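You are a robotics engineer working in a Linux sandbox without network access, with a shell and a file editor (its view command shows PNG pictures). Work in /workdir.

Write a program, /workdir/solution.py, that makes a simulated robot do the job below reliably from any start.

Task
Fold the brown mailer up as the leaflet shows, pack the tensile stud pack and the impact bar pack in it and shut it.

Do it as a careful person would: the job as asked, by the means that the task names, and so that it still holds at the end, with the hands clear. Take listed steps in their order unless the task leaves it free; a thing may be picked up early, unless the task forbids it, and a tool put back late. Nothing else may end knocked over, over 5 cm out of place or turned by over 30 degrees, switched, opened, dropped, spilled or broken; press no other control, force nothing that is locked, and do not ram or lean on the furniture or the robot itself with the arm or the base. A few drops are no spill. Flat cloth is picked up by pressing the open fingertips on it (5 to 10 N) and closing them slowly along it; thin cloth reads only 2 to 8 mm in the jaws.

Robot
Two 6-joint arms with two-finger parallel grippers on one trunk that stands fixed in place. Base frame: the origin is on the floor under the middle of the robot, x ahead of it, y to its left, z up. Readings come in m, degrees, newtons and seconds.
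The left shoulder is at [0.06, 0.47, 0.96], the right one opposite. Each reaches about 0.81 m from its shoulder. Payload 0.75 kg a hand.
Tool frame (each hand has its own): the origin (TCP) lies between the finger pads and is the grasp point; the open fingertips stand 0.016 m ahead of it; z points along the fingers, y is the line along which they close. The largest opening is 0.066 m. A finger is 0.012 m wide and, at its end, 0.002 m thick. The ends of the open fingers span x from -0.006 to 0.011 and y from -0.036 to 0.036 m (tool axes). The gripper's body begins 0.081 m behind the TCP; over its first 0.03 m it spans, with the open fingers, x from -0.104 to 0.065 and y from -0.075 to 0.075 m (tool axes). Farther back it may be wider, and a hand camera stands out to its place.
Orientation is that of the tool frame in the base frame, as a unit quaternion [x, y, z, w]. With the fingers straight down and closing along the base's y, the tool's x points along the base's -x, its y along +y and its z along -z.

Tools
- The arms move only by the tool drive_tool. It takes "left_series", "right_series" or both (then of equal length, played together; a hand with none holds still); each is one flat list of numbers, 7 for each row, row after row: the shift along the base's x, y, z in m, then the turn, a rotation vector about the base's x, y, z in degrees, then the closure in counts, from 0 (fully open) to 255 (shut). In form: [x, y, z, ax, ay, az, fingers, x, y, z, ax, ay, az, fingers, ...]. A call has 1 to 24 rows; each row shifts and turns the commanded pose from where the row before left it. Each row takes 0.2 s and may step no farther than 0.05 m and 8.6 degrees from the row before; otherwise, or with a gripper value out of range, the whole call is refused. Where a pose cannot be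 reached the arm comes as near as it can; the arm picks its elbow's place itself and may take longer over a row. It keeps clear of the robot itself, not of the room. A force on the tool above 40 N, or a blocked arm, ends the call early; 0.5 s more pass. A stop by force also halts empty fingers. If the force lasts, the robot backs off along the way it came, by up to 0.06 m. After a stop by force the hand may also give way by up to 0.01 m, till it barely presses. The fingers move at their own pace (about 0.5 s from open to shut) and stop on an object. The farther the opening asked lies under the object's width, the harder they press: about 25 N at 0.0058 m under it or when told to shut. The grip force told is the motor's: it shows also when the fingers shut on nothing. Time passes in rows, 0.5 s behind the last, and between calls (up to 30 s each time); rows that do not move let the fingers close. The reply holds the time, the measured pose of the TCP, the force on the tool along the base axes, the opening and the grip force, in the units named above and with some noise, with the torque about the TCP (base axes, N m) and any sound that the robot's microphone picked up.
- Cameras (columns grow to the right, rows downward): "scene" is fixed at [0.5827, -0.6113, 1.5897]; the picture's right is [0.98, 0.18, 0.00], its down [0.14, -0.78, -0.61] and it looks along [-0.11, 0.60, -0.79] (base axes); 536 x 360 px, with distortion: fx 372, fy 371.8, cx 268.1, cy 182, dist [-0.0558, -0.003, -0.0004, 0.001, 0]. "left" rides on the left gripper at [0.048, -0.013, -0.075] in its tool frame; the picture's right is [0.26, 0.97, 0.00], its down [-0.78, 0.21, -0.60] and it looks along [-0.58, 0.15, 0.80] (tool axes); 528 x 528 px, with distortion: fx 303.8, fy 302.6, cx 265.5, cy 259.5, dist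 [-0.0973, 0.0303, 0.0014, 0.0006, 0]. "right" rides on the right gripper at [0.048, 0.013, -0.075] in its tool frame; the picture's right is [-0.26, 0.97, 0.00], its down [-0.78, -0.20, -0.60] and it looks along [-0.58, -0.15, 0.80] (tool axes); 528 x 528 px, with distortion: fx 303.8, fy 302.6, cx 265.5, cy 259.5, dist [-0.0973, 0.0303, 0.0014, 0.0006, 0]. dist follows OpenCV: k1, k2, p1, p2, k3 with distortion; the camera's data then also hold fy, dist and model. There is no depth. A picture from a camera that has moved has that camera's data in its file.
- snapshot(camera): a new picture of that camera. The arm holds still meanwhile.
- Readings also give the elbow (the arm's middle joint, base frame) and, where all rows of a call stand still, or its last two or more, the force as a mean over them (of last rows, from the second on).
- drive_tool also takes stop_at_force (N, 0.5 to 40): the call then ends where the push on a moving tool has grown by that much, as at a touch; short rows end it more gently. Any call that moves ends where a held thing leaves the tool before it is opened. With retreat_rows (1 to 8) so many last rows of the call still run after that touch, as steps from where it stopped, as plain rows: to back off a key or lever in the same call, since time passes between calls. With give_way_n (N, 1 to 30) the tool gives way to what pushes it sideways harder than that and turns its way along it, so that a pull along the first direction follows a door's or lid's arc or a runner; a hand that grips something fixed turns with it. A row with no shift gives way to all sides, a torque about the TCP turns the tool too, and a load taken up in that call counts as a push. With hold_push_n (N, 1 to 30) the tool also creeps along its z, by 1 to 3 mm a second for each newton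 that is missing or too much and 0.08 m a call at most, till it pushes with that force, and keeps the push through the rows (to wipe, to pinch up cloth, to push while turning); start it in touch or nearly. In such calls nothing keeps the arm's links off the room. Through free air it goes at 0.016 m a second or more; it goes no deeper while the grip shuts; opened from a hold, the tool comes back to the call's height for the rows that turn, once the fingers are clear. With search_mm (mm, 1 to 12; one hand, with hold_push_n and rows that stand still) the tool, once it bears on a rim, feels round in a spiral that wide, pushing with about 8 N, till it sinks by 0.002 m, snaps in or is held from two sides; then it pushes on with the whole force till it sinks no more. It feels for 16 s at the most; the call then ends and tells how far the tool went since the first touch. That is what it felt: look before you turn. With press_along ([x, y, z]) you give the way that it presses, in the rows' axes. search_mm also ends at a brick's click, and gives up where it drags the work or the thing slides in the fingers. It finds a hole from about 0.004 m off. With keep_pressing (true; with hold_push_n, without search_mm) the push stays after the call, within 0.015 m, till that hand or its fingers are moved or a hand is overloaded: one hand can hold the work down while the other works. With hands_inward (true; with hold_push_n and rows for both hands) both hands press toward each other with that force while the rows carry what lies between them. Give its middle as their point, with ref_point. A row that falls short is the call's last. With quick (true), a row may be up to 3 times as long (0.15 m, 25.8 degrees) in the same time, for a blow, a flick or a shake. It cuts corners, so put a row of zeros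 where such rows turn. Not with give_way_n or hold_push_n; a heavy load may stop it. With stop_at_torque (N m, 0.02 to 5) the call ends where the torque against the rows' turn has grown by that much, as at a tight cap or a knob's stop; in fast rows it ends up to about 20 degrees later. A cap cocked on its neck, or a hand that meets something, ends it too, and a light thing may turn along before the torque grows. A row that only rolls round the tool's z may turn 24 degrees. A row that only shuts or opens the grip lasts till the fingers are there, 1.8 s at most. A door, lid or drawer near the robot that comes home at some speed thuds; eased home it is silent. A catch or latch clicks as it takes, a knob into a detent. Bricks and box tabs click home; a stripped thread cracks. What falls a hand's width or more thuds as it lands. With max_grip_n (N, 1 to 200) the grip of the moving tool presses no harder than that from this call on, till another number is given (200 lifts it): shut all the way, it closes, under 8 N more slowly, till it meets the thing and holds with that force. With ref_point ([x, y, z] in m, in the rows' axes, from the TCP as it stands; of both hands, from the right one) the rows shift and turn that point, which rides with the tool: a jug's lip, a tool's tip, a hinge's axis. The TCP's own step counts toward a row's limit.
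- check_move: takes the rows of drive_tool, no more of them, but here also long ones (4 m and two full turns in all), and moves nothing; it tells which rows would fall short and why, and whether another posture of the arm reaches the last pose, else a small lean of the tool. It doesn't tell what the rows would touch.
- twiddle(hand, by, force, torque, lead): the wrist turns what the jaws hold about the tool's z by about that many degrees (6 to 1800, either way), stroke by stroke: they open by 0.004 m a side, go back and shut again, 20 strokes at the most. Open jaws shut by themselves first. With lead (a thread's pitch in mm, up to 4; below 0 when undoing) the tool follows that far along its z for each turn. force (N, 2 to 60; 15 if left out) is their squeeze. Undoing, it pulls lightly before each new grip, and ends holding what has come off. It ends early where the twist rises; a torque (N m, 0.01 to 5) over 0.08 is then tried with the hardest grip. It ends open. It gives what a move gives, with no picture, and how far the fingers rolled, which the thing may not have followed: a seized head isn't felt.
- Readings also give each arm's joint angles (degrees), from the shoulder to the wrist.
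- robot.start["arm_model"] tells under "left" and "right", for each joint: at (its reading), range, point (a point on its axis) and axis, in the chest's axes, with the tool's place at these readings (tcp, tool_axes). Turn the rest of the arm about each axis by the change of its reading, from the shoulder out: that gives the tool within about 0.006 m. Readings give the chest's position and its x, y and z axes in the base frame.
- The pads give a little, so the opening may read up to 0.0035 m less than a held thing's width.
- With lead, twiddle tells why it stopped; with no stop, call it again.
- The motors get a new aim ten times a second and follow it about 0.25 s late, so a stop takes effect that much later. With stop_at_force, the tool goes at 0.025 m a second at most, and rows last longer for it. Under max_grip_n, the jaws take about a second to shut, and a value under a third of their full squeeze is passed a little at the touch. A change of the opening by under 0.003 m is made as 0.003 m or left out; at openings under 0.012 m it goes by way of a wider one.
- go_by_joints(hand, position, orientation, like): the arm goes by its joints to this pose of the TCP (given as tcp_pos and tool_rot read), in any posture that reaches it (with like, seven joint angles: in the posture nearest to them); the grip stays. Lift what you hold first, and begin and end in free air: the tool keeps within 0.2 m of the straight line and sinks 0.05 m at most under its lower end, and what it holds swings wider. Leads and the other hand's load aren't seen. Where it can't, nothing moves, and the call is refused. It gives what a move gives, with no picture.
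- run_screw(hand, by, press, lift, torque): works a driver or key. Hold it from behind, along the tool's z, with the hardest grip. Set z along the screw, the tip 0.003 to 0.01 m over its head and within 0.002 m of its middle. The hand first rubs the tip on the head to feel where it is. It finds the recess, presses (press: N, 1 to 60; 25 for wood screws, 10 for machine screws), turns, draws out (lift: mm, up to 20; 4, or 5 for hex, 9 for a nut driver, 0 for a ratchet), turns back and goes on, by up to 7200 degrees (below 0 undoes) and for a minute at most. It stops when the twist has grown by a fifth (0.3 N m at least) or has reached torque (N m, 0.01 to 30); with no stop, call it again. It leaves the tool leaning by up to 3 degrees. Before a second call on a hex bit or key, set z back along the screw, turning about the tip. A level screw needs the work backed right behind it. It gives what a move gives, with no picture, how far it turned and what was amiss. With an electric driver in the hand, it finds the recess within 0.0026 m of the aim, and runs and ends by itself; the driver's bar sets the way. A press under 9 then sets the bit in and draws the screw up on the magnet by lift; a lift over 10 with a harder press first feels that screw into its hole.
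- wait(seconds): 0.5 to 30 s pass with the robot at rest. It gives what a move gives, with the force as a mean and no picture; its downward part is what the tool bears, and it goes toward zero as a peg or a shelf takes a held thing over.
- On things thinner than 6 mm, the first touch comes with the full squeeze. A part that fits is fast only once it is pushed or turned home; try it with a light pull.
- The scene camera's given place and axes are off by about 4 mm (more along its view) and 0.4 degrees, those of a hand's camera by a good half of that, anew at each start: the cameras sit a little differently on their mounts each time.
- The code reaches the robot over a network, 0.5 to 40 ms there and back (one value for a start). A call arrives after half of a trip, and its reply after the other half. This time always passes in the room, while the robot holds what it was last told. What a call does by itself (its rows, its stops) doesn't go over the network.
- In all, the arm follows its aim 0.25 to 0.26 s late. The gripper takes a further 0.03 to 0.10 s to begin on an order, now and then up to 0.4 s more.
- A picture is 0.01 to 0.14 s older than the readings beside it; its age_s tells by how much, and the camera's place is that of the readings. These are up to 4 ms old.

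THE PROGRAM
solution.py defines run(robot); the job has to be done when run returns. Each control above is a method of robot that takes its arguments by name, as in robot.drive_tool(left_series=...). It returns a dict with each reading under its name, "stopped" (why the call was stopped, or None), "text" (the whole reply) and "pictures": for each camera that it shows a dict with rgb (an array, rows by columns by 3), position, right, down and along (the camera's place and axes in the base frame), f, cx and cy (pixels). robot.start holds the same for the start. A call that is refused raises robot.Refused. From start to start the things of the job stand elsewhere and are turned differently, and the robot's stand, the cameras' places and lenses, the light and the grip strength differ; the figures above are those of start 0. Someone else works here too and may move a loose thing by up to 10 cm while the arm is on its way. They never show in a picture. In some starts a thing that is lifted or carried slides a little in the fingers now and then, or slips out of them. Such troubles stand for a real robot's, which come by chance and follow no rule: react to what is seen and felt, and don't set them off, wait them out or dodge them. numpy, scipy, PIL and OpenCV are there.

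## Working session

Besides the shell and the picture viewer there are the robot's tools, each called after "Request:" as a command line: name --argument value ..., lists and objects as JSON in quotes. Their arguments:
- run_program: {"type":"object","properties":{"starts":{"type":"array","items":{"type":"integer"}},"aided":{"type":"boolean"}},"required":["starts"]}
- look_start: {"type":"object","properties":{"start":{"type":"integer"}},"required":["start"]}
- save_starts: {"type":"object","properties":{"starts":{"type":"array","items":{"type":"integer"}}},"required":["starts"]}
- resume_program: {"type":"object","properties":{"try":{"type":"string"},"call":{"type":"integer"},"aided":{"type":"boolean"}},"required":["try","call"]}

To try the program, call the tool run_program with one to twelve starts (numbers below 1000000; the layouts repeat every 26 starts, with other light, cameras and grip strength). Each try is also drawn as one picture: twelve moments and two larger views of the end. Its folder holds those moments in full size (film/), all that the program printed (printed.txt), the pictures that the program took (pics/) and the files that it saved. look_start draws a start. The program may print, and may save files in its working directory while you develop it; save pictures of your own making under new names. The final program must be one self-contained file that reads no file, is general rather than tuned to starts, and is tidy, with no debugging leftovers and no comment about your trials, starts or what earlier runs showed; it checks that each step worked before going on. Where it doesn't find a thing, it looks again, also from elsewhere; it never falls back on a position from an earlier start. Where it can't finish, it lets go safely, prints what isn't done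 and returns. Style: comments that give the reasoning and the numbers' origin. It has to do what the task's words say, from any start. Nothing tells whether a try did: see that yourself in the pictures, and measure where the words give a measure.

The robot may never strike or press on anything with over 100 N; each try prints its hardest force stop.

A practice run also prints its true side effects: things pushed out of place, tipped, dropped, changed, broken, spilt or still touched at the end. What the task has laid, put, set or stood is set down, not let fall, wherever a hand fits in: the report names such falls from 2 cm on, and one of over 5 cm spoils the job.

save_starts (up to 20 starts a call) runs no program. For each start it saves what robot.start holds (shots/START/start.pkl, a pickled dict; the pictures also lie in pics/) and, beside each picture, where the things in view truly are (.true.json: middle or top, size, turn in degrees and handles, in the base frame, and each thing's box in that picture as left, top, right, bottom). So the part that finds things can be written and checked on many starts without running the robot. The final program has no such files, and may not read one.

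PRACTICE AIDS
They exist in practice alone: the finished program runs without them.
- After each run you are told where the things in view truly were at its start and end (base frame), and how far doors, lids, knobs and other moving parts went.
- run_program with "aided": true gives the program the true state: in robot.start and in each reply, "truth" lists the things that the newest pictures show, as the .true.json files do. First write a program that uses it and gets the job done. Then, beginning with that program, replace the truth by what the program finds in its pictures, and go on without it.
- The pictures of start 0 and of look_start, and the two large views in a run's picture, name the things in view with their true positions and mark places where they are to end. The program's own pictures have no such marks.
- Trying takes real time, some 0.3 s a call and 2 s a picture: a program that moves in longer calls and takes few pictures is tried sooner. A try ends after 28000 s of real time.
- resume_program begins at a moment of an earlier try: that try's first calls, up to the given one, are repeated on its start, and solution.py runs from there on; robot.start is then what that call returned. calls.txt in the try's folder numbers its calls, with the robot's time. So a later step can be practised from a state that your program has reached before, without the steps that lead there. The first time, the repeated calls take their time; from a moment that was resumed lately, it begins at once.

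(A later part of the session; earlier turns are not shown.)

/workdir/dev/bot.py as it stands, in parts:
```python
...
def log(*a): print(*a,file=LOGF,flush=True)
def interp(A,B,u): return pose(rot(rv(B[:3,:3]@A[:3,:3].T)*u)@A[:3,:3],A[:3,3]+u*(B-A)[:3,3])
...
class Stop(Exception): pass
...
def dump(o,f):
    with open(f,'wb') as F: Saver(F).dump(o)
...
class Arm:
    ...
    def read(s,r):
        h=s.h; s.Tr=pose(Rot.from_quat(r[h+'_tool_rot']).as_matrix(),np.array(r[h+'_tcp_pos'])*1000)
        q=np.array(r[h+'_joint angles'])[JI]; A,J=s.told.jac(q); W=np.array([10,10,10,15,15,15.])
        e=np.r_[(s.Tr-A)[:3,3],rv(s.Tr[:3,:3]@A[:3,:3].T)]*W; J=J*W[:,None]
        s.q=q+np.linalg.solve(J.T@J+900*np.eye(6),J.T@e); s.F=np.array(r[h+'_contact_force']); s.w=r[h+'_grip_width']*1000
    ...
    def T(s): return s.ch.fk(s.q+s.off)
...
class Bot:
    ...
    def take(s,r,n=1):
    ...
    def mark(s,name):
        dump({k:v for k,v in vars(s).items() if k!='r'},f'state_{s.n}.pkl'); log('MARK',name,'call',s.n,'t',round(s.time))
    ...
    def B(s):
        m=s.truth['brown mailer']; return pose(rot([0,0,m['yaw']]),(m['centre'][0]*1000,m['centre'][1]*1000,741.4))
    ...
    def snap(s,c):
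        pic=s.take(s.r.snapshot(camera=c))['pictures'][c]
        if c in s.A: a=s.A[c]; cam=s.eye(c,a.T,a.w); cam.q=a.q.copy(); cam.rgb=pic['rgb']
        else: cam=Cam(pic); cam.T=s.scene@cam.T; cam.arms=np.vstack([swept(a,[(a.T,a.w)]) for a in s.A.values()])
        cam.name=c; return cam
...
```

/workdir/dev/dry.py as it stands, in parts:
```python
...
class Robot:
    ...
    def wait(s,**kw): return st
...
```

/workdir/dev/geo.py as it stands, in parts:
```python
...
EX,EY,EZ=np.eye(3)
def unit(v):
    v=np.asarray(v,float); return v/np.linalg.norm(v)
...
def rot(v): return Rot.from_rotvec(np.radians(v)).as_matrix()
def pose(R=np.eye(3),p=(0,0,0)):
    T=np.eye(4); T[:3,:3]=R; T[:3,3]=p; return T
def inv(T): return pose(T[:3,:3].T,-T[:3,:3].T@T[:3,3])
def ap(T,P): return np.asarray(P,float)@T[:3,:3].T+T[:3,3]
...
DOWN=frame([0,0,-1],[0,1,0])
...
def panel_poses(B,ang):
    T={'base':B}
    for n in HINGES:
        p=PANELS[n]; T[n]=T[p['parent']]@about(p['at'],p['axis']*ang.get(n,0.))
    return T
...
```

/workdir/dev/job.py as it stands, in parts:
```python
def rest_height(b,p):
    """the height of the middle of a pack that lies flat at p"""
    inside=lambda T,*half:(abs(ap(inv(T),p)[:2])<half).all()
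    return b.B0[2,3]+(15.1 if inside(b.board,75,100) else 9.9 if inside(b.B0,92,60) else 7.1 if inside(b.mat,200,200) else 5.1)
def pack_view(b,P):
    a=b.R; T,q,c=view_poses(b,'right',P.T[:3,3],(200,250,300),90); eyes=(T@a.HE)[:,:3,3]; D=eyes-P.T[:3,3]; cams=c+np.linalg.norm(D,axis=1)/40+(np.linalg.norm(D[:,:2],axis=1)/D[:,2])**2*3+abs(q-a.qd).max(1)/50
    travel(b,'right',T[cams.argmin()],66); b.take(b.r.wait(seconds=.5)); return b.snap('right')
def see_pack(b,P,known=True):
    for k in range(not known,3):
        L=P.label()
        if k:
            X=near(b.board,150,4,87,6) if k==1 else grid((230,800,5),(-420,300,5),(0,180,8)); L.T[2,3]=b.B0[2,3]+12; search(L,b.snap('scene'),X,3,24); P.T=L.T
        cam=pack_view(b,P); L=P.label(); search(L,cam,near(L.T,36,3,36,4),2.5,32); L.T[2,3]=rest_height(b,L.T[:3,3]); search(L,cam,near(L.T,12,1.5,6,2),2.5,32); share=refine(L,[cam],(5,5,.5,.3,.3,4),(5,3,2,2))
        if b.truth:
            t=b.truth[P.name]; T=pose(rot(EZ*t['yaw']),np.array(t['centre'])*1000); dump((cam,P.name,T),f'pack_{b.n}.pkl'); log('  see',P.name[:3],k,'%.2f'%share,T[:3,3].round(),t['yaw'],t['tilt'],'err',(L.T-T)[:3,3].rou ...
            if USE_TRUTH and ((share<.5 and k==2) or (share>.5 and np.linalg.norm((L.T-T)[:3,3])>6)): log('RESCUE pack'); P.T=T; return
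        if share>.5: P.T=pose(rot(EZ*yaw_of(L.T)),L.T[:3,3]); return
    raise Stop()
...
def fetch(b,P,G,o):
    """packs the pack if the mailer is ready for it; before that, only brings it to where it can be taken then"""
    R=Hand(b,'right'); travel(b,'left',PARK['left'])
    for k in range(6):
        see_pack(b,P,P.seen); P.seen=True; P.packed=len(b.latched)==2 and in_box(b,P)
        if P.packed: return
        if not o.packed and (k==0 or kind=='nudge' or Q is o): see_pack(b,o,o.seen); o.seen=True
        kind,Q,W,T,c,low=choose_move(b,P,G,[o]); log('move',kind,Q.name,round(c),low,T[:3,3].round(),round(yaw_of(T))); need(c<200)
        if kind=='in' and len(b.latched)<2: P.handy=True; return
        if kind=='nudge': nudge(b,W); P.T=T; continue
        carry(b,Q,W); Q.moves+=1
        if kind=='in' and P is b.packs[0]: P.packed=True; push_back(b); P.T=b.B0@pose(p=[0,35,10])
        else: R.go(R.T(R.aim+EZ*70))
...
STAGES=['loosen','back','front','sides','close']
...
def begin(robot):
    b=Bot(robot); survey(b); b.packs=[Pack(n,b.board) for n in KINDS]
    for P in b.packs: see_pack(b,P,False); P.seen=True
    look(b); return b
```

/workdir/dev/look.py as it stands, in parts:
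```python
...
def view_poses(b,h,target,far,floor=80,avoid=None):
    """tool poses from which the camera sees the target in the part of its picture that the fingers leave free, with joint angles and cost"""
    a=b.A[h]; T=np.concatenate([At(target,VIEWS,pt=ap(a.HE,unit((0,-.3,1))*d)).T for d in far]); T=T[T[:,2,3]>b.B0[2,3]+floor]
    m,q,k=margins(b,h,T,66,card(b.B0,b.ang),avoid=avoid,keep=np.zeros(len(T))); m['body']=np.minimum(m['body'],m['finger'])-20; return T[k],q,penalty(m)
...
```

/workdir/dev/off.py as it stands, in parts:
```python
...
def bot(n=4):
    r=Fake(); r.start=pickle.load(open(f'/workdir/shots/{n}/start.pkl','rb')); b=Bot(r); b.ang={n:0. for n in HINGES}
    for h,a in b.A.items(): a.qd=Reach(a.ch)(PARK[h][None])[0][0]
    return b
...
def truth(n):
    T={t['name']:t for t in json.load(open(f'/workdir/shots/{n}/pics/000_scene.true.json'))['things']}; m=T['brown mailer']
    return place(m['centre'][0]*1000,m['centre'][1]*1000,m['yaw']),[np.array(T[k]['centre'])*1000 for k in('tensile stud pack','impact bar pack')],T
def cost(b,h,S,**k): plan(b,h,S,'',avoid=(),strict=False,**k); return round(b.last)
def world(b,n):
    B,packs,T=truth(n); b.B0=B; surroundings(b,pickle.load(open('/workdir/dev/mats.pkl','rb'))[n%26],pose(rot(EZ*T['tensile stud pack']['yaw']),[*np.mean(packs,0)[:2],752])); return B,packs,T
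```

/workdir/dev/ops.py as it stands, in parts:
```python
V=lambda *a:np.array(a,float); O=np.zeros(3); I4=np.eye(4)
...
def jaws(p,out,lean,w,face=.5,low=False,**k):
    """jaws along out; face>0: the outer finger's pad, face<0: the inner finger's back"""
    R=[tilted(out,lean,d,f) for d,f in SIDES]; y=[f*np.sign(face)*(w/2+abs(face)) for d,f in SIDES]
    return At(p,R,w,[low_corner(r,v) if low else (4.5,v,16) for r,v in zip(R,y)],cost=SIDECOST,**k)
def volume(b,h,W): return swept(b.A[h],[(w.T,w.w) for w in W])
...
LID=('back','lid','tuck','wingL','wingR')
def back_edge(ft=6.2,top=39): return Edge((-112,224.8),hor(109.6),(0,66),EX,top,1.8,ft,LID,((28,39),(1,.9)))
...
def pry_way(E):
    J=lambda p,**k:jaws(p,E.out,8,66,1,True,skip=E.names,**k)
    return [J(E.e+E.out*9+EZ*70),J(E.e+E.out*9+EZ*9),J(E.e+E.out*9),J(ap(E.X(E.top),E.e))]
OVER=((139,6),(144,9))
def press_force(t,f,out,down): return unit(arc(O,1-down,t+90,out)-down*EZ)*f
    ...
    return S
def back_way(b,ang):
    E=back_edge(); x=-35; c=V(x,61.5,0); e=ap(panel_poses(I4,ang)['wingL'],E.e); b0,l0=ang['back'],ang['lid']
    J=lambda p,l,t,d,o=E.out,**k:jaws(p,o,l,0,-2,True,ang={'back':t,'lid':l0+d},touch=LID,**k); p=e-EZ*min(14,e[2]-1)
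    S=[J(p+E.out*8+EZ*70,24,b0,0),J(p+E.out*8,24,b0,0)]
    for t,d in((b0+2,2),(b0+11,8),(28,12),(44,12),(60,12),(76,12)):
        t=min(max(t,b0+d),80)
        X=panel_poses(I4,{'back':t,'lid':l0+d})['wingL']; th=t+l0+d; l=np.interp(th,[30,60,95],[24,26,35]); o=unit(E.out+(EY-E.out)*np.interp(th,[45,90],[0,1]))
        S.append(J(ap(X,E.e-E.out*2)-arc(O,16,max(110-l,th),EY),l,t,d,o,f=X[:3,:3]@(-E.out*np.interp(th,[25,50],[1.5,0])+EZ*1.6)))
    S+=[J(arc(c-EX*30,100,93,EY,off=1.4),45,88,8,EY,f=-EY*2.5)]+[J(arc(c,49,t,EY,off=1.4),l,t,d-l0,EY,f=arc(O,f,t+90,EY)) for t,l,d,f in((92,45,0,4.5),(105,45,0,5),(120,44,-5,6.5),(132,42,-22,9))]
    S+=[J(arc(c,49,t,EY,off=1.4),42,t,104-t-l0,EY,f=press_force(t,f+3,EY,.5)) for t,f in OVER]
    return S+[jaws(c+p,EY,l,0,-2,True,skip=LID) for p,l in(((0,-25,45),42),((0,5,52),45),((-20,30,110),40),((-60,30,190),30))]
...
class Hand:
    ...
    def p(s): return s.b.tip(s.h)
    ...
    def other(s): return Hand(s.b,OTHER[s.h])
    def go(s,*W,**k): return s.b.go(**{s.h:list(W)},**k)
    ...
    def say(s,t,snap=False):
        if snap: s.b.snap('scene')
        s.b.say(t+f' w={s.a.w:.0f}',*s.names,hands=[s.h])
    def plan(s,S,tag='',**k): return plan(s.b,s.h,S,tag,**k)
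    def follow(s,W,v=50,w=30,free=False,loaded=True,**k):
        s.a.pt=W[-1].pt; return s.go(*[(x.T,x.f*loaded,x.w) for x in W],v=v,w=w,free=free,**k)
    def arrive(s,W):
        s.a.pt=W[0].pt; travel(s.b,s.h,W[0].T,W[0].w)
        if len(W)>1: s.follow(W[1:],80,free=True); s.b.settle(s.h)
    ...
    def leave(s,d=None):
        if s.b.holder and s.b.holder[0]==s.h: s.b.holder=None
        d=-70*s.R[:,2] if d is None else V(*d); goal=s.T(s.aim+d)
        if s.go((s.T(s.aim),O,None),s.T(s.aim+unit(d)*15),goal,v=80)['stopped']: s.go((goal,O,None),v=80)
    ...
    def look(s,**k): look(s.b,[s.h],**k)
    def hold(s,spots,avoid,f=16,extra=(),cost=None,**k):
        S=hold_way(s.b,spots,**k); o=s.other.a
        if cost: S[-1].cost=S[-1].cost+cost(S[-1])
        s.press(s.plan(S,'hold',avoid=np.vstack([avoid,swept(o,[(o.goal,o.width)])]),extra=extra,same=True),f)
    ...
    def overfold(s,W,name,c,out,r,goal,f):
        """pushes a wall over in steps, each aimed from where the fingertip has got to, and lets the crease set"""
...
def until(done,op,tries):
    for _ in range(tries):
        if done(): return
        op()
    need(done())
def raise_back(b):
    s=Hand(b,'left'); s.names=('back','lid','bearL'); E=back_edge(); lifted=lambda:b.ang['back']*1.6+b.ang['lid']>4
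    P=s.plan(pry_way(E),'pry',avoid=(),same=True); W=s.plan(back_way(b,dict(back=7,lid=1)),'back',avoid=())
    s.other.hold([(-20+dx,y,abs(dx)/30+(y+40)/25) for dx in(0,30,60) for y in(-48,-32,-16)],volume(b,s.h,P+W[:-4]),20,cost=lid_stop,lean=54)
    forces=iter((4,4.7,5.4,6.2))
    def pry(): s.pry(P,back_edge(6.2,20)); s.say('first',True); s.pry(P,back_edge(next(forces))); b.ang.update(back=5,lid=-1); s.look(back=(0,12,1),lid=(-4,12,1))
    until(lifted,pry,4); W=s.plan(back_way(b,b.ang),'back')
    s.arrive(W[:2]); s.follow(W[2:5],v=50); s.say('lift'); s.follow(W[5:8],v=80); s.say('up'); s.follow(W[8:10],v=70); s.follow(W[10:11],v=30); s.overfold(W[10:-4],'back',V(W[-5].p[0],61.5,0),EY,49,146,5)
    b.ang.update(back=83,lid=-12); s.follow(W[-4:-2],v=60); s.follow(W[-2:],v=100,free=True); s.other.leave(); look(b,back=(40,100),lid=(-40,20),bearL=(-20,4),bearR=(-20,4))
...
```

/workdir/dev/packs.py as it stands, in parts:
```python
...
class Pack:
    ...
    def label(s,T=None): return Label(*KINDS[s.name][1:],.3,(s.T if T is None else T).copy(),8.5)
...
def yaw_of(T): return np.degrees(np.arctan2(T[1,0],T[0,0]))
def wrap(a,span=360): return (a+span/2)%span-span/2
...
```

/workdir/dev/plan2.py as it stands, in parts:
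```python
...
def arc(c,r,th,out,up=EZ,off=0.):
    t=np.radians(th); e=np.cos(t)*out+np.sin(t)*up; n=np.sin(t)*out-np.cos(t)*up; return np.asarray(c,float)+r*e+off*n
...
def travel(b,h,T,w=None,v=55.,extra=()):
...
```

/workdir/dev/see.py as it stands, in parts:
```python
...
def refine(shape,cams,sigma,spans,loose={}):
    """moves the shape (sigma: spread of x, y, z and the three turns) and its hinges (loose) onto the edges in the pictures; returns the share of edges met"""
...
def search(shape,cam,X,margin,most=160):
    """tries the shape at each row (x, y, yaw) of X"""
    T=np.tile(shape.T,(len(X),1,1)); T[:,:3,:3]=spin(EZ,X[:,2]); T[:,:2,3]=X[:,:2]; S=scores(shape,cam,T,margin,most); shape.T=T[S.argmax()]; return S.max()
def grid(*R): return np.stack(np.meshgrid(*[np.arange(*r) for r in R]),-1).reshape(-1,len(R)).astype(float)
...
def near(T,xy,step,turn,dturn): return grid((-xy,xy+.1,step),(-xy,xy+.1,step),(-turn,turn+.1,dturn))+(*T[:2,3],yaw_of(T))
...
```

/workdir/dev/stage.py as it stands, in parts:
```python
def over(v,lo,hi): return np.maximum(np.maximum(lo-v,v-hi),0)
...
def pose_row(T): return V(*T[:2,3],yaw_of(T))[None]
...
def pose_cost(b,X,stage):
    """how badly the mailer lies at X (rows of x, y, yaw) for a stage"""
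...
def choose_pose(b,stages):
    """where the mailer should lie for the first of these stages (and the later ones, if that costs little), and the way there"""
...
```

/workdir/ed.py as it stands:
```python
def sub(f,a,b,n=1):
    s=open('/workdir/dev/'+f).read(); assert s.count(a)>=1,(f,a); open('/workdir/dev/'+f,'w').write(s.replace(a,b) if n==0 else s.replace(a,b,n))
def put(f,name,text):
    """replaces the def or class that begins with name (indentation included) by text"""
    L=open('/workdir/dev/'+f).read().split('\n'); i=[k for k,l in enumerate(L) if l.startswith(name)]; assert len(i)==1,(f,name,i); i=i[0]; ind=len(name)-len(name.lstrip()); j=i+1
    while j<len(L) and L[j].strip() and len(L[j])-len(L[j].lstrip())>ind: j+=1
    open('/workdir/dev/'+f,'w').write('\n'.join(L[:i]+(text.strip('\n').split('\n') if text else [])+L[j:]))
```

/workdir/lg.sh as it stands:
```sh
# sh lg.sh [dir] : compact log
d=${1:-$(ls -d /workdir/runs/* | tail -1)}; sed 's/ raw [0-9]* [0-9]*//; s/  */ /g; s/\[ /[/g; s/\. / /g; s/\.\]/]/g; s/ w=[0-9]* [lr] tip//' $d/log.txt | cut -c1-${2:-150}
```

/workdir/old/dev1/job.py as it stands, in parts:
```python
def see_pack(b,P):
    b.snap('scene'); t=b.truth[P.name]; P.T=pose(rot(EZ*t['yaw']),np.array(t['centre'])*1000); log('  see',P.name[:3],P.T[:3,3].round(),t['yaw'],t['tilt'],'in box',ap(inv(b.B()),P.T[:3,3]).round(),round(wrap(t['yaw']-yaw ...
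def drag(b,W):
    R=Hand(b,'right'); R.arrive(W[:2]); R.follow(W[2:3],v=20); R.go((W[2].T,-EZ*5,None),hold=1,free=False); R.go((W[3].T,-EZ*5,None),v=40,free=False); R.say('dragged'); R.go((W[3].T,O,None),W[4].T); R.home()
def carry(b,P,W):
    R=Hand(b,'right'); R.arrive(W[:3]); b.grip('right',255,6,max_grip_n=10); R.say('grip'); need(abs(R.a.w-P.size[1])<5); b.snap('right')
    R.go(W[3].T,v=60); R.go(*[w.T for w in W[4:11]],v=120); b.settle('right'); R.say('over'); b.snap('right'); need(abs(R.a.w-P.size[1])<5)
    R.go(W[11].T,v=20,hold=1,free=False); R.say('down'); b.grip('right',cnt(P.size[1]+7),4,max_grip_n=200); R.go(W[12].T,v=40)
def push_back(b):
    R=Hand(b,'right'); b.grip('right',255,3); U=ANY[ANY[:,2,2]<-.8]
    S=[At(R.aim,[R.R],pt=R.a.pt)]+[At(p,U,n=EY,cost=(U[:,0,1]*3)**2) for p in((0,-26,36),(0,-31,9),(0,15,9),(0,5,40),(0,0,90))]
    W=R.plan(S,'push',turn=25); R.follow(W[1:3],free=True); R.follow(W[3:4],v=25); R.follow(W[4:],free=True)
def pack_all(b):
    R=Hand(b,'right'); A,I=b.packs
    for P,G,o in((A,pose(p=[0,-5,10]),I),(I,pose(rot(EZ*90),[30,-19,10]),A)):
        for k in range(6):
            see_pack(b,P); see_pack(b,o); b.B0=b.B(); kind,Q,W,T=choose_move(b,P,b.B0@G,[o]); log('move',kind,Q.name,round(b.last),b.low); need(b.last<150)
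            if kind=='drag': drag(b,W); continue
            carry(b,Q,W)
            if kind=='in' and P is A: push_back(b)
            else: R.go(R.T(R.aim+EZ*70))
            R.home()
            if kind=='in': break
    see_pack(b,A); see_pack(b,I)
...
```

View /workdir/view/m.png

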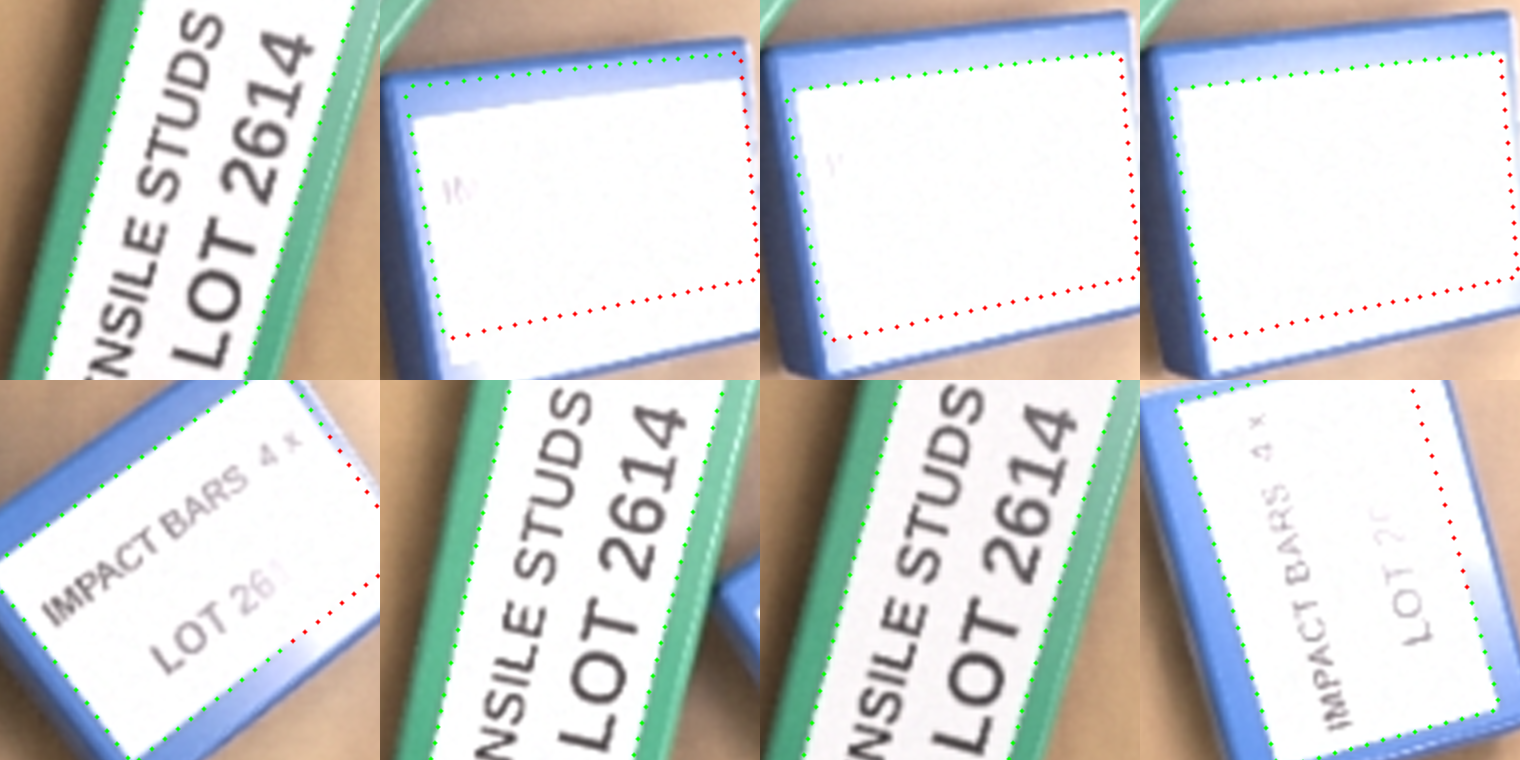

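```bash
cd /workdir; cat ed.py; python3 - <<'E'
exec(open('/workdir/ed.py').read())
put('job.py','def pack_view(','''def pack_view(b,P,earlier):
    a=b.R; p=P.T[:3,3]; T,q,c=view_poses(b,'right',p,(200,250,300),90); D=(T@a.HE)[:,:3,3]-p; far=np.linalg.norm(D,axis=1); c=c+far/40+(np.linalg.norm(D[:,:2],axis=1)/D[:,2])**2*3+abs(q-a.qd).max(1)/50
    for cam in earlier: c=c+over(np.linalg.norm(D/far[:,None]-unit(cam.T[:3,3]-p),axis=1),.4,9)*25
    travel(b,'right',T[c.argmin()],66); b.take(b.r.wait(seconds=.5)); return b.snap('right')
STOW=pose(DOWN,[280,-520,1020])
''')
put('job.py','def see_pack(','''def see_pack(b,P):
    cams=[]; share=0
    for k in range(5):
        L=P.label(); L.T[2,3]=b.B0[2,3]+12
        if k in(2,4) and share<.4: travel(b,'right',STOW); search(L,b.snap('scene'),grid((230,800,5),(-420,300,5),(0,180,8)),3,24); P.T=L.T
        cam=pack_view(b,P,cams); cams.append(cam); L=P.label(); L.T[2,3]=rest_height(b,L.T[:3,3])
        if not P.seen or search(L,cam,near(L.T,36,3,36,4),2.5,32)<.5: search(L,cam,near(P.T,130,4,88,5),2.5,24)
        L.T[2,3]=rest_height(b,L.T[:3,3]); search(L,cam,near(L.T,12,1.5,6,2),2.5,32); share=refine(L,[cam],(5,5,.5,.3,.3,4),(5,3,2,2))
        if b.truth:
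            t=b.truth[P.name]; T=pose(rot(EZ*t['yaw']),np.array(t['centre'])*1000); dump((cam,P.name,T),f'pack_{b.n}.pkl'); log('  see',P.name[:3],k,'%.2f'%share,T[:3,3].round(),t['yaw'],t['tilt'],'err',(L.T-T)[:3,3].round(1),round(wrap(yaw_of(L.T)-t['yaw'],180),1),'in box',ap(inv(b.B()),T[:3,3]).round(),round(wrap(t['yaw']-yaw_of(b.B()),180)))
        if share>.4:
            moved=np.linalg.norm((L.T-P.T)[:2,3]); P.T=pose(rot(EZ*yaw_of(L.T)),L.T[:3,3]); P.seen=True
            if moved<70 and share>.7-.1*k: return
    raise Stop()
''')
sub('job.py','see_pack(b,P,P.seen); P.seen=True; P.packed','see_pack(b,P); P.packed')
sub('job.py','see_pack(b,o,o.seen); o.seen=True','see_pack(b,o)')
sub('job.py','see_pack(b,P,False); P.seen=True','see_pack(b,P)')
E
for s in 62 60 72; do echo == $s; sh lg.sh runs/100_start$s 170 | awk '/===== back 0/,/===== back 1/' | grep -vE 'off aim|glance' | sed 's/ err [^P]*P / P /'; done
```

```text
def sub(f,a,b,n=1):
    s=open('/workdir/dev/'+f).read(); assert s.count(a)>=1,(f,a); open('/workdir/dev/'+f,'w').write(s.replace(a,b) if n==0 else s.replace(a,b,n))
def put(f,name,text):
    """replaces the def or class that begins with name (indentation included) by text"""
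    L=open('/workdir/dev/'+f).read().split('\n'); i=[k for k,l in enumerate(L) if l.startswith(name)]; assert len(i)==1,(f,name,i); i=i[0]; ind=len(name)-len(name.lstrip()); j=i+1
    while j<len(L) and L[j].strip() and len(L[j])-len(L[j].lstrip())>ind: j+=1
    open('/workdir/dev/'+f,'w').write('\n'.join(L[:i]+(text.strip('\n').split('\n') if text else [])+L[j:]))
== 62
===== back 0
plan pry left 0 {}
plan back left 26 {'body': 11}
plan hold right 1 {}
178 hold [-19.9 -47.5 2.2] P [-0.6 -2.4 -13.4] box [-2 0 -1] -8.0 0
183 landed [-113.2 233 -1.3] P [-0.1 -0.8 -5.8] box [-2 0 -0] -8.0 0 back=-0.0 lid=-0.0 bearL=0.0
184 push [-110.4 225.4 -1.3] P [1.3 -7.7 -10.3] box [-2 0 -1] -8.0 0 back=0.0 lid=-0.0 bearL=0.0
185 eased [-110.6 225.4 0.4] P [1.3 -5.4 -1.4] box [-2 0 -0] -8.0 0 back=0.5 lid=0.1 bearL=0.0
186 pry [-110.4 215.5 53.7] P [1.4 -6.3 -7.8] box [-2 0 -0] -8.0 0 back=11.2 lid=11.9 bearL=0.0
189 first [-112.7 232.5 95.4] P [-1.2 -0.2 -4.8] box [-2 0 -0] -8.0 0 back=-0.0 lid=0.1 bearL=0.0
193 landed [-113.8 232.6 -1.4] P [-0.7 -0.2 -9.1] box [-2 0 -0] -8.0 0 back=-0.0 lid=0.1 bearL=0.0
194 push [-112.5 230.7 -1.5] P [2.7 -10.4 -18.6] box [-2 0 -0] -8.0 0 back=-0.0 lid=0.1 bearL=0.0
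195 eased [-109.5 226.5 0.5] P [-0.3 -1.2 -3.8] box [-2 0 -1] -8.0 0 back=-0.0 lid=0.1 bearL=0.0
196 pry [-108.7 183.8 101.3] P [1.1 -0.5 -0.3] box [-2 0 -0] -8.0 0 back=-0.0 lid=0.1 bearL=0.0
202 look 0.92 445 err [1.5 -0.8] 0.3 {'back': (0, -1), 'lid': (0, 1)}
208 landed [-115.8 234.1 -1.4] P [1.2 -1.1 -3.8] box [-1 1 -0] -8.0 0 back=-0.0 lid=0.1 bearL=0.0
209 push [-112.7 224.9 -1.1] P [2.3 -6.8 -6 ] box [-1 1 -0] -8.0 0 back=-0.0 lid=-0.0 bearL=0.0
210 eased [-113.1 225.3 -0.4] P [-0 -3.8 3.1] box [-1 1 -0] -8.0 0 back=0.2 lid=-0.0 bearL=0.0
211 pry [-112.9 215.2 53.6] P [1.6 -6.1 -5.6] box [-1 1 -0] -7.0 0 back=11.2 lid=11.7 bearL=0.0
214 first [-117.3 233.4 96.2] P [-0.2 -0.7 -4.7] box [-2 2 -0] -7.0 0 back=0.0 lid=-0.1 bearL=-0.0
217 landed [-115.9 234.8 -1.2] P [1 -1.2 -5.2] box [-2 2 -0] -7.0 0 back=0.0 lid=-0.1 bearL=-0.0
218 push [-112.2 225.7 -1.3] P [3.3 -7.6 -10.1] box [-2 2 -1] -7.0 0 back=0.0 lid=-0.1 bearL=-0.0
219 eased [-112.4 225.7 -1.1] P [-0.1 -2.7 3.5] box [-2 2 -0] -7.0 0 back=0.1 lid=-0.1 bearL=-0.0
220 pry [-111 181.7 100.6] P [-0.5 1.4 2.4] box [-2 2 -1] -7.0 0 back=0.3 lid=5.9 bearL=0.0
226 look 0.92 448 err [1.4 -1.5] -0.5 {'back': (0, 0), 'lid': (6, 0)}
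plan back left 25 {'wrist': 12, 'body': 11}
230 lift [-115.2 185 82.8] P [1.5 -1.4 -4.2] box [-1 1 -0] -7.0 0 back=10.9 lid=37.0 bearL=0.0
231 up [-113.8 69.1 144 ] P [-0.9 3 2.7] box [-1 1 -1] -7.0 0 back=-0.0 lid=31.8 bearL=0.0
233 over 111.5 f 5 [-41.7 41.1 49.9] P [-2.3 5 3.7] box [-1 1 -1] -7.0 0 back=-0.0 lid=31.8 bearL=0.0
234 over 126.9 f 6 [-41.6 31.1 39.5] P [0.2 0.6 0.3] box [-1 1 -1] -7.0 0 back=-0.0 lid=31.8 bearL=0.0
235 over 137.7 f 6 [-41.4 25.7 31.8] P [0.9 -0.1 0.4] box [-1 1 -1] -7.0 0 back=-0.0 lid=31.8 bearL=0.0
236 over 149.0 f 6 [-41.8 21.5 23.4] P [0.7 -0.2 -0.7] box [-1 1 -1] -7.0 0 back=-0.0 lid=31.8 bearL=0.0
238 held 157.9 [-51 23.6 14.9] P [0.7 0.8 3.1] box [-1 1 -1] -7.0 0 back=0.0 lid=31.8 bearL=0.0
247 look 0.79 611 err [1.9 -1.2] -0.5 {'back': (0, 34), 'lid': (32, -48), 'bearL': (0, -4), 'bearR': (0, -6)}
MARK back call 247 t 430
===== back 1
== 60
===== back 0
plan pry left 0 {}
plan back left 14 {'body': 11}
plan hold right 3 {}
203 hold [-19.7 -46.7 3.3] P [0.2 1.1 -17.3] box [3 4 1] -27.0 0
206 landed [-116.6 234.1 0 ] P [2.2 -1 -11.8] box [3 4 1] -27.0 0 back=-0.0 lid=0.0 bearL=0.0
207 push [-115 229.7 0.1] P [3.2 -10.4 -12.6] box [3 4 1] -27.0 0 back=-0.0 lid=0.0 bearL=0.0
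208 eased [-113.8 226.4 1.1] P [-1 -4.3 -2.4] box [3 4 1] -27.0 0 back=0.3 lid=0.0 bearL=0.0
209 pry [-113.7 216.9 53.1] P [0.9 -6.2 -1.3] box [3 4 1] -27.0 0 back=10.8 lid=11.1 bearL=0.0
212 first [-118.7 233.3 94.4] P [-0 0.5 3.1] box [4 4 1] -27.0 0 back=0.1 lid=-0.2 bearL=-0.0
216 landed [-115.1 234.3 0.3] P [0.3 -1.1 -11 ] box [4 4 1] -27.0 0 back=0.1 lid=-0.2 bearL=-0.0
217 push [-112.7 225.9 1.4] P [1.7 -5.6 -6.9] box [4 4 1] -27.0 0 back=0.3 lid=-0.1 bearL=-0.0
218 eased [-112.7 226.2 1.9] P [-0.2 -4 0.9] box [4 4 1] -27.0 0 back=0.4 lid=-0.1 bearL=-0.0
219 pry [-113 190.7 101.2] P [0.7 -3.6 -0.9] box [4 4 1] -27.0 0 back=28.0 lid=13.9 bearL=-0.0
225 look 0.94 428 err [-3.4 -3.7] -0.3 {'back': (6, 0), 'lid': (-2, 1)}
plan back left 15 {'body': 11}
230 lift [-112.3 199.3 76.2] P [3.8 -8.4 -11.9] box [4 2 -0] -28.0 0 back=23.6 lid=11.4 bearL=-0.0
231 up [-111.2 79 144.5] P [-2.7 1.9 4.6] box [4 2 7] -28.0 6 back=40.0 lid=56.7 bearL=-0.0
233 over 84.8 f 5 [-37.1 65.6 51.2] P [9.2 -18.9 -19.3] box [8 -2 -0] -30.0 0 back=17.1 lid=131.6 bearL=-0.0
234 over 84.2 f 9 [-36.9 66.1 51.5] P [6 -13.6 -11.3] box [9 -1 -0] -30.0 0 back=16.6 lid=131.3 bearL=-0.0
235 over 88.5 f 12 [-34 62.3 55.2] P [3.2 -14.6 -11.1] box [9 -1 -0] -30.0 0 back=17.6 lid=130.1 bearL=-0.0
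236 over 90.0 f 16 [-34 60.8 54.1] P [5.5 -20.1 -16.4] box [9 -1 -0] -30.0 0 back=18.3 lid=131.0 bearL=-0.0
237 over 91.1 f 20 [-33.8 59.8 53.9] P [6 -24.5 -18 ] box [9 -1 -0] -30.0 0 back=19.0 lid=131.4 bearL=-0.0
238 over 100.2 f 20 [-31.3 50.7 56.1] P [2.1 -23 -18.2] box [9 -1 -0] -30.0 0 back=23.8 lid=131.5 bearL=-0.0
239 over 129.8 f 21 [-41.3 17.1 52.1] P [-3.3 -3.3 -3.7] box [7 4 -0] -26.0 0 back=36.3 lid=136.0 bearL=-0.0
240 over 149.5 f 21 [-47.9 9 30.1] P [1.3 2.2 -4.7] box [6 6 -0] -25.0 0 back=55.4 lid=139.5 bearL=-0.0
242 held 154.8 [-55.2 3.3 26.5] P [-0.7 1.4 -2.7] box [6 6 -0] -25.0 0 back=57.7 lid=139.6 bearL=-0.0
lost 0.31
251 look 0.51 349 err [-3.2 -3.6] 0.6 {'back': (31, 3), 'lid': (87, -120), 'tuck': (-40, 40), 'bearL': (0, -3), 'bearR': (0, -3)}
MARK back call 251 t 448
===== back 1
== 72
===== back 0
plan pry left 0 {}
plan back left 31 {'mount': 12, 'body': 4}
plan hold right 1 {}
202 hold [-20.3 -48 3.1] P [0.3 0.2 -17.2] box [0 -2 -0] -15.0 0
207 landed [-116.1 233.1 -1.4] P [0.9 -0.6 -9.1] box [0 -2 1] -15.0 0 back=-0.0 lid=0.0 bearL=0.0
208 push [-112.5 224.4 -0.9] P [3.1 -7.8 -14.3] box [0 -2 1] -15.0 0 back=0.0 lid=-0.0 bearL=0.0
209 eased [-112.7 224.5 -0.2] P [0.1 -6.2 -7.7] box [0 -2 1] -15.0 0 back=0.3 lid=-0.0 bearL=0.0
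210 pry [-112.6 214.6 53.5] P [1.7 -6.4 -6.9] box [0 -2 1] -15.0 0 back=11.1 lid=11.7 bearL=0.0
213 first [-116.7 233.8 93.4] P [-1.3 -1.1 -0.6] box [0 -2 1] -15.0 0 back=-0.0 lid=0.3 bearL=0.0
217 landed [-114.8 233 -1.4] P [0.7 -0.2 -8.1] box [0 -2 1] -15.0 0 back=-0.0 lid=0.3 bearL=0.0
218 push [-113.6 229.6 -1.1] P [3.6 -10.4 -18.8] box [0 -2 1] -15.0 0 back=-0.0 lid=0.3 bearL=0.0
219 eased [-111.4 226.6 -0.1] P [-0.5 -1.3 0.2] box [0 -2 1] -15.0 0 back=-0.0 lid=0.2 bearL=0.0
220 pry [-110.7 183.4 98.6] P [1.1 1.1 6.9] box [0 -2 1] -15.0 0 back=-0.0 lid=0.2 bearL=0.0
227 look 0.94 477 err [-0.5 1.5] 0.2 {'back': (0, 0), 'lid': (0, 0)}
230 landed [-115.5 233.1 -1.3] P [0 0.1 -6 ] box [1 -2 1] -15.0 0 back=-0.0 lid=0.2 bearL=0.0
231 push [-113.3 224.6 -1.2] P [3.1 -7.4 -11.2] box [1 -2 1] -15.0 0 back=-0.0 lid=0.2 bearL=0.0
232 eased [-113.4 224.6 0 ] P [0.4 -6.1 -5.7] box [1 -2 1] -15.0 0 back=0.3 lid=0.2 bearL=0.0
233 pry [-113.6 215 53 ] P [2.5 -6.6 -6.3] box [1 -2 1] -15.0 0 back=11.6 lid=11.0 bearL=0.0
236 first [-116.6 234.2 92.7] P [0.7 -1.3 -0.5] box [1 -2 1] -15.0 0 back=-0.0 lid=0.1 bearL=0.0
241 landed [-113.4 232.5 -1.2] P [-0.7 0.8 -4.9] box [1 -2 1] -15.0 0 back=-0.0 lid=0.1 bearL=0.0
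242 push [-113 224.5 -1.2] P [2 -5.8 -6.6] box [1 -2 -0] -15.0 0 back=0.0 lid=-0.0 bearL=0.0
243 eased [-112.9 224.6 0.1] P [1.1 -4.7 -2.7] box [1 -2 1] -15.0 0 back=0.4 lid=-0.0 bearL=0.0
244 pry [-113 189 99.6] P [1.1 -4.4 -6.5] box [1 -2 1] -15.0 0 back=27.7 lid=14.8 bearL=0.0
251 look 0.95 486 err [-0.4 1.6] 0.4 {'back': (6, -1), 'lid': (-2, 1)}
plan back left 32 {'mount': 10, 'body': 4}
257 lift [-110.5 199.2 75.8] P [1.5 -11.9 -17.6] box [0 -2 -0] -15.0 0 back=21.4 lid=12.4 bearL=-0.0
258 up [-111.6 80.7 142.9] P [2 -4.8 -6.9] box [2 -2 2] -15.0 1 back=47.8 lid=51.5 bearL=-0.0
STOP 259 stopped in row 10 (left hand): the force on the tool passed [(array([6., 0., 2]), array([-18., 5., 23])), (array([-4., -6., 1]), array([2., 6., 16]))]
FAILED line 1165, in <lambda> line 580, in raise_back line 518, in follow line 511, in go line 216, in go line 198, in drive
lost 0.11
271 look 0.91 527 err [0.7 2 ] 0.2 {'back': (30, 1), 'lid': (37, -1)}
MARK back call 271 t 455
===== back 1
```

```bash
cd /workdir; for d in runs/100_* runs/0[89]*; do if grep -q '===== back 0' $d/log.txt; then echo "$(basename $d)"; sh lg.sh $d 170 | awk '/===== back 0/,/===== (back 1|front)/' | grep -E ' (lift|up) ' | sed 's/ bearL.*//'; fi; done 2>/dev/null | head -70; ls runs/100_start60/film
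```

```text
100_start53
273 lift [-111.4 198.7 77.3] err [-0.1 5.7 2.5] P [1.7 -4.2 -3.4] box [-1 -1 -0] -46.0 0 back=25.1 lid=9.2
274 up [-112 84.5 144.9] err [-0.7 2.5 1.5] P [3.8 -4 -7.2] box [-1 -1 1] -46.0 0 back=62.8 lid=27.9
100_start54
203 lift [-111.9 198.7 75.4] err [-0.5 4.6 2 ] P [-0.2 -3.8 -1.1] box [-1 3 1] -66.0 0 back=25.5 lid=8.9
204 up [-110 82.1 142.9] err [1.3 -1.4 -0.4] P [-1.6 -1.7 0.7] box [-1 3 1] -66.0 0 back=75.0 lid=10.0
100_start55
245 lift [-112.2 197.6 77.1] err [-0.8 5.2 1.4] P [-0.2 -4.9 -0.6] box [4 -0 1] -44.0 0 back=25.4 lid=9.4
246 up [-111.3 79.7 143.4] err [0.1 -1.4 -0.1] P [-1.3 -1 1.6] box [4 -0 1] -44.0 0 back=76.1 lid=10.1
100_start56
409 lift [-111.8 199.9 73.4] err [-0.4 6.7 -1.2] P [1.3 -5.2 -5.9] box [7 5 1] -38.0 0 back=23.8 lid=8.9
410 up [-108.5 80.5 142.8] err [2.9 -1.8 -0.7] P [-1.2 -0.9 -0.9] box [7 5 1] -38.0 0 back=71.0 lid=17.7
100_start58
261 lift [-112.9 198.5 74.8] err [-1.6 4.1 1.8] P [2 -2.4 -2.2] box [0 -1 1] -60.0 0 back=24.9 lid=8.9
262 up [-112.3 82.2 142.9] err [-1 -1.7 -0.4] P [-0.3 -1.5 -0.3] box [0 -1 1] -60.0 0 back=75.0 lid=9.9
100_start60
230 lift [-112.3 199.3 76.2] err [-0.9 7 0.4] P [3.8 -8.4 -11.9] box [4 2 -0] -28.0 0 back=23.6 lid=11.4
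231 up [-111.2 79 144.5] err [0.1 -2.1 1 ] P [-2.7 1.9 4.6] box [4 2 7] -28.0 6 back=40.0 lid=56.7
100_start61
190 lift [-110.4 200.1 75.4] err [0.9 6.4 1.5] P [-3.3 -4.3 0.2] box [-5 -0 -0] -33.0 0 back=24.6 lid=8.8
191 up [-110.6 81.3 144.2] err [0.7 -1.7 0.8] P [-1.9 -0.6 0.1] box [-5 -0 -0] -33.0 0 back=73.8 lid=11.6
100_start62
230 lift [-115.2 185 82.8] err [-3.9 0.3 -1.3] P [1.5 -1.4 -4.2] box [-1 1 -0] -7.0 0 back=10.9 lid=37.0
231 up [-113.8 69.1 144 ] err [-2.5 -2.5 0.4] P [-0.9 3 2.7] box [-1 1 -1] -7.0 0 back=-0.0 lid=31.8
100_start67
212 lift [-113.1 197.9 74.7] err [-1.8 5.6 -1 ] P [5.6 -6.5 -6 ] box [6 3 -0] -27.0 0 back=23.8 lid=11.0
213 up [-111.5 80.7 142.2] err [-0.1 -0.3 -1.3] P [-0.7 -0.9 1.1] box [7 2 1] -27.0 0 back=56.4 lid=40.3
100_start72
257 lift [-110.5 199.2 75.8] err [0.8 7.2 -0.3] P [1.5 -11.9 -17.6] box [0 -2 -0] -15.0 0 back=21.4 lid=12.4
258 up [-111.6 80.7 142.9] err [-0.3 0 -0.6] P [2 -4.8 -6.9] box [2 -2 2] -15.0 1 back=47.8 lid=51.5
082_start1
159 lift [-113.3 184.7 84.7] err [-2 0.9 -0.2] P [2.2 -3.5 -7.9] box [0 -0 -0] -46.0 0 back=15.6 lid=31.3
160 up [-114.6 66 144 ] err [-3.3 -4.6 0.5] P [0.4 -0.8 -2.8] box [0 -0 -0] -46.0 0 back=61.2 lid=42.3
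082_start11
134 lift [-112 198.4 77 ] err [-0.7 4.7 3.1] P [1 -2.9 -2.8] box [0 -1 1] -63.0 0 back=25.0 lid=9.5
135 up [-111 82.2 145.8] err [0.3 -0.7 2.4] P [-0.7 -2.2 -1 ] box [0 -1 1] -63.0 0 back=75.2 lid=9.9
082_start14
111 lift [-110.9 200 75.4] err [0.4 6.2 1.6] P [0.4 -5.1 -5.3] box [1 -1 1] -40.0 0 back=23.7 lid=9.3
112 up [-110.7 83.1 143.5] err [0.6 -0 0.1] P [-2 -1.7 0.5] box [1 -1 1] -40.0 0 back=73.4 lid=11.6
082_start19
110 lift [-112.4 199.5 74.9] err [-1 6.3 0.4] P [3.2 -4.6 -3.8] box [1 0 -0] -42.0 0 back=22.5 lid=9.8
111 up [-110.7 81.4 143.3] err [0.6 -0.9 -0.2] P [1.4 -1.4 -1.2] box [1 0 -0] -42.0 0 back=57.3 lid=37.9
082_start7
123 lift [-109.5 192.3 80.4] err [1.8 4.7 -0.7] P [2.8 -6.9 -8.1] box [1 -2 -0] -24.0 0 back=20.1 lid=20.9
124 up [-111.6 76.2 144.3] err [-0.3 1.1 0.7] P [2.2 -4.5 -4.3] box [1 -2 1] -24.0 0 back=61.0 lid=36.0
086_start0
123 lift [-112 199.3 76.4] err [-0.6 5.7 2.3] P [-0.3 -4.3 -1.4] box [-1 0 1] -63.0 0 back=24.5 lid=9.8
124 up [-111.5 82.3 142.8] err [-0.2 -0.5 -0.6] P [-0.9 -1.4 2.3] box [-1 0 1] -63.0 0 back=75.1 lid=10.0
086_start10
140 lift [-109.5 200.8 75.4] err [1.8 7.5 1 ] P [1.4 -5.5 -6.1] box [-1 -0 1] -37.0 0 back=23.4 lid=9.8
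141 up [-109.5 82 144.6] err [1.8 -0.4 1.1] P [-0.7 -1.8 -2.5] box [-1 -1 1] -37.0 0 back=61.2 lid=32.6
086_start12
109 lift [-113.6 186.1 84.4] err [-2.3 2.7 -0.9] P [5.4 -4.4 -8.5] box [1 0 1] -38.0 0 back=14.4 lid=32.3
110 up [-110.9 66.8 144.5] err [0.5 -3.3 1 ] P [-1.3 0.5 -0.1] box [1 0 1] -38.0 0 back=2.4 lid=32.3?
086_start14
131 lift [-111.9 199.8 74.4] err [-0.6 6.1 0.4] P [1.5 -4.4 -2.8] box [0 -1 1] -42.0 0 back=23.8 lid=9.1
132 up [-110.4 82.8 144 ] err [1 -0.2 0.7] P [-0.2 -1.4 -0.2] box [0 -1 1] -42.0 0 back=73.8 lid=11.6
086_start19
111 lift [-111.6 199.8 74.2] err [-0.3 6.1 0.2] P [1 -5.5 -5.8] box [0 -0 1] -43.0 0 back=23.7 lid=9.4
112 up [-109.8 82 144 ] err [1.5 -1 0.6] P [-1.1 -0.9 0.6] box [0 -0 1] -43.0 0 back=69.8 lid=18.8
086_start2
127 lift [-113 199.8 76.1] err [-1.7 6.1 2.1] P [0.5 -4 -1.7] box [-1 -1 1] -63.0 0 back=24.3 lid=9.2
128 up [-111.9 82.6 144.8] err [-0.6 -0.3 1.4] P [0.9 -1.8 -2.3] box [-1 -2 1] -63.0 0 back=74.8 lid=10.0
086_start25
127 lift [-110.7 199.3 75.9] err [0.6 5.8 1.6] P [-2.3 -5.2 0.3] box [1 -1 1] -50.0 0 back=24.5 lid=9.4
128 up [-109.5 82.2 143.7] err [1.8 -0.4 0.3] P [-1.3 -1.8 -0.6] box [1 -1 1] -50.0 0 back=74.8 lid=10.0
086_start7
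171 lift [-111 197.2 78.3] err [0.3 6 1.2] P [1 -5.2 -0.6] box [-1 -1 -0] -36.0 0 back=21.6 lid=14.2
172 up [-111.6 78.3 143.6] err [-0.2 -1.3 0 ] P [-1.3 0.7 4.3] box [-1 -1 1] -36.0 0 back=56.6 lid=41.5
092_start26
00_0s.png
01_52s.png
02_94s.png
03_152s.png
04_192s.png
05_266s.png
06_331s.png
07_410s.png
08_457s.png
09_543s.png
10_575s.png
11_606s.png
```

```bash
cd /workdir; python3 - <<'E'
exec(open('/workdir/ed.py').read())
put('ops.py','def back_way(','''def wing_edge(back,lid):
    """the far edge of the left wing and its level outward direction"""
    E=back_edge(); return ap(panel_poses(I4,dict(back=back,lid=lid))['wingL'],E.e),unit(E.out*(np.cos(np.radians(back+lid)),1,0))
def heave_way(b0,l0,lean=27):
    def J(t,d,m,off=O,**k):
        e,out=wing_edge(t,l0+d); th=t+l0+d; l=lean-np.interp(th,(65,110),(0,12))
        return jaws(e-arc(O,m,max(90-l,th),out)+off,out,l,66,.5,True,ang=dict(back=t,lid=l0+d),skip=LID,**k)
    e,out=wing_edge(b0,l0); m=min(14,e[2]+.5); top=min(84,94-l0); S=[J(b0,0,m,out*9+EZ*70),J(b0,0,m,out*9),J(b0,0,m,-out*1.5)]
    for t in np.linspace(b0+6,top,8):
        d=min(t-b0,10); th=t+l0+d; S.append(J(t,d,np.interp(th,(15,45,85),(m,max(m-2,9),15)),f=arc(O,d*.15,th+90,EY)))
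    return S
def back_way(b,ang):
    x=-35; c=V(x,61.5,0); b0,l0=ang['back'],ang['lid']
    J=lambda p,l,t,d,o=EY,**k:jaws(p,o,l,0,-2,True,ang={'back':t,'lid':l0+d},touch=LID,**k)
    def edge(t,d,off=O,**k):
        e,out=wing_edge(t,l0+d); th=t+l0+d; l=np.interp(th,[30,60,95],[24,26,35]); return J(e-arc(O,17,max(110-l,th),out)+off,l,t,d,out,**k)
    S=[edge(b0,0,EY*10+EZ*70),edge(b0,0,EY*10)]; top=max(78-l0,b0+4)
    for u in(.25,.5,.75,1): t=b0+(top-b0)*u; S.append(edge(t,9*u,f=arc(O,1.5*u,t+l0+100,EY)))
    for t,l in(((top+88)/2,43),(88,45)):
        d=min(6,102-t-l0); S.append(J(ap(panel_poses(I4,dict(back=t,lid=l0+d))['lid'],(x-30,120.6+(41 if t==88 else 60),-1.4)),l,t,d,f=-EY*2.5))
    S+=[J(arc(c,49,t,EY,off=1.4),l,t,d-l0,f=arc(O,f,t+90,EY)) for t,l,d,f in((92,45,0,4.5),(105,45,0,5),(120,44,-5,6.5),(132,42,-22,9))]
    S+=[J(arc(c,49,t,EY,off=1.4),42,t,104-t-l0,f=press_force(t,f+3,EY,.5)) for t,f in OVER]
    return S+[jaws(c+p,EY,l,0,-2,True,skip=LID) for p,l in(((0,-25,45),42),((0,5,52),45),((-20,30,110),40),((-60,30,190),30))]
''')
put('ops.py','def raise_back(','''def heave(b,s):
    W=s.plan(heave_way(b.ang['back'],b.ang['lid']),'heave'); s.arrive(W[:2]); ease=0.
    for i,k in enumerate(W[2:]):
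        th=k.ang['back']+k.ang['lid']; radial=arc(O,1,th,EY); s.a.pt=k.pt; s.go((s.T(k.p+radial*ease*np.interp(th,(60,90),(1,0)),k.R),k.f,k.w),v=50,free=False); s.say(f'heave {th:.0f} {ease:.1f}')
        ease+=max((s.p-s.aim)@radial-1.5,0)*.8
    b.ang['back']=36; s.follow(W[-2:-7:-1],v=70,loaded=False); s.leave((0,12,60)); s.look(back=(0,60),lid=(-6,50))
def raise_back(b):
    s=Hand(b,'left'); s.names=('back','lid','bearL'); E=back_edge(); lifted=lambda:wing_edge(b.ang['back'],b.ang['lid'])[0][2]>6
    P=s.plan(pry_way(E),'pry',avoid=(),same=True); H=s.plan(heave_way(6,0),'heave',avoid=()); W=s.plan(back_way(b,dict(back=38,lid=0)),'back',avoid=())
    s.other.hold([(-20+dx,y,abs(dx)/30+(y+40)/25) for dx in(0,30,60) for y in(-48,-32,-16)],volume(b,s.h,P+H+W[:-4]),20,cost=lid_stop,lean=54)
    forces=iter((4,4.7,5.4,6.2))
    def pry(): s.pry(P,back_edge(6.2,20)); s.say('first',True); s.pry(P,back_edge(next(forces))); b.ang.update(back=5,lid=-1); s.look(back=(0,12,1),lid=(-4,20,1))
    until(lifted,pry,4); b.mark('pried'); until(lambda:b.ang['back']>24,lambda:heave(b,s),2); W=s.plan(back_way(b,b.ang),'back')
    s.arrive(W[:2]); s.follow(W[2:6],v=60); s.say('up'); s.follow(W[6:8],v=70); s.say('in'); s.follow(W[8:10],v=70); s.say('wall'); s.follow(W[10:11],v=30); s.overfold(W[10:-4],'back',V(W[-5].p[0],61.5,0),EY,49,146,5)
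    b.ang.update(back=83,lid=-12); s.follow(W[-4:-2],v=60); s.follow(W[-2:],v=100,free=True); s.other.leave(); look(b,back=(0,100),lid=(-40,70),bearL=(-20,4),bearR=(-20,4))
''')
E
cat > /tmp/h1.py <<'E'
exec(open('/workdir/dev/off.py').read())
b=bot(4)
for n in (10,8,20,1,7,12,0,19):
    world(b,n); 
    if pose_cost(b,pose_row(b.B0),'back')[0]>3:
        W=choose_pose(b,STAGES[1:]); b.B0=W[-1] if W else b.B0
    out=[]
    for lean in(22,27,33,40): out.append((lean,cost(b,'left',heave_way(6,0,lean)),b.low))
    print(n,pose_row(b.B0).round(),out,'back',cost(b,'left',back_way(b,dict(back=38,lid=0))),b.low,cost(b,'left',back_way(b,dict(back=28,lid=22))),b.low)
E
OMP_NUM_THREADS=1 python3 /tmp/h1.py
```

```text
10 [[340.  20.  -8.]] [(22, 3, {}), (27, 3, {}), (33, 3, {}), (40, 3, {})] back 27 {'wrist': 12, 'body': 7} 20 {'body': 11}
8 [[317.  75. -27.]] [(22, 1, {}), (27, 1, {}), (33, 1, {}), (40, 1, {})] back 17 {'body': 7} 10 {'body': 11}
20 [[328. 115. -16.]] [(22, 2, {}), (27, 2, {}), (33, 2, {}), (40, 2, {})] back 33 {'mount': 14, 'body': 5} 23 {'body': 11}
1 [[285. 135. -46.]] [(22, 1, {}), (27, 1, {}), (33, 1, {}), (40, 1, {})] back 16 {'body': 9} 9 {'body': 11}
7 [[298. 138. -23.]] [(22, 2, {}), (27, 2, {}), (33, 2, {}), (40, 2, {})] back 43 {'mount': 7, 'body': 5} 28 {'mount': 15, 'body': 11}
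12 [[276.  62. -38.]] [(22, 1, {}), (27, 1, {}), (33, 1, {}), (40, 1, {})] back 16 {'body': 7} 9 {'body': 11}
0 [[345.  45. -66.]] [(22, 1, {}), (27, 1, {}), (33, 1, {}), (40, 1, {})] back 17 {'body': 9} 11 {'body': 11}
19 [[299.  62. -43.]] [(22, 1, {}), (27, 1, {}), (33, 1, {}), (40, 1, {})] back 16 {'body': 9} 9 {'body': 11}
```

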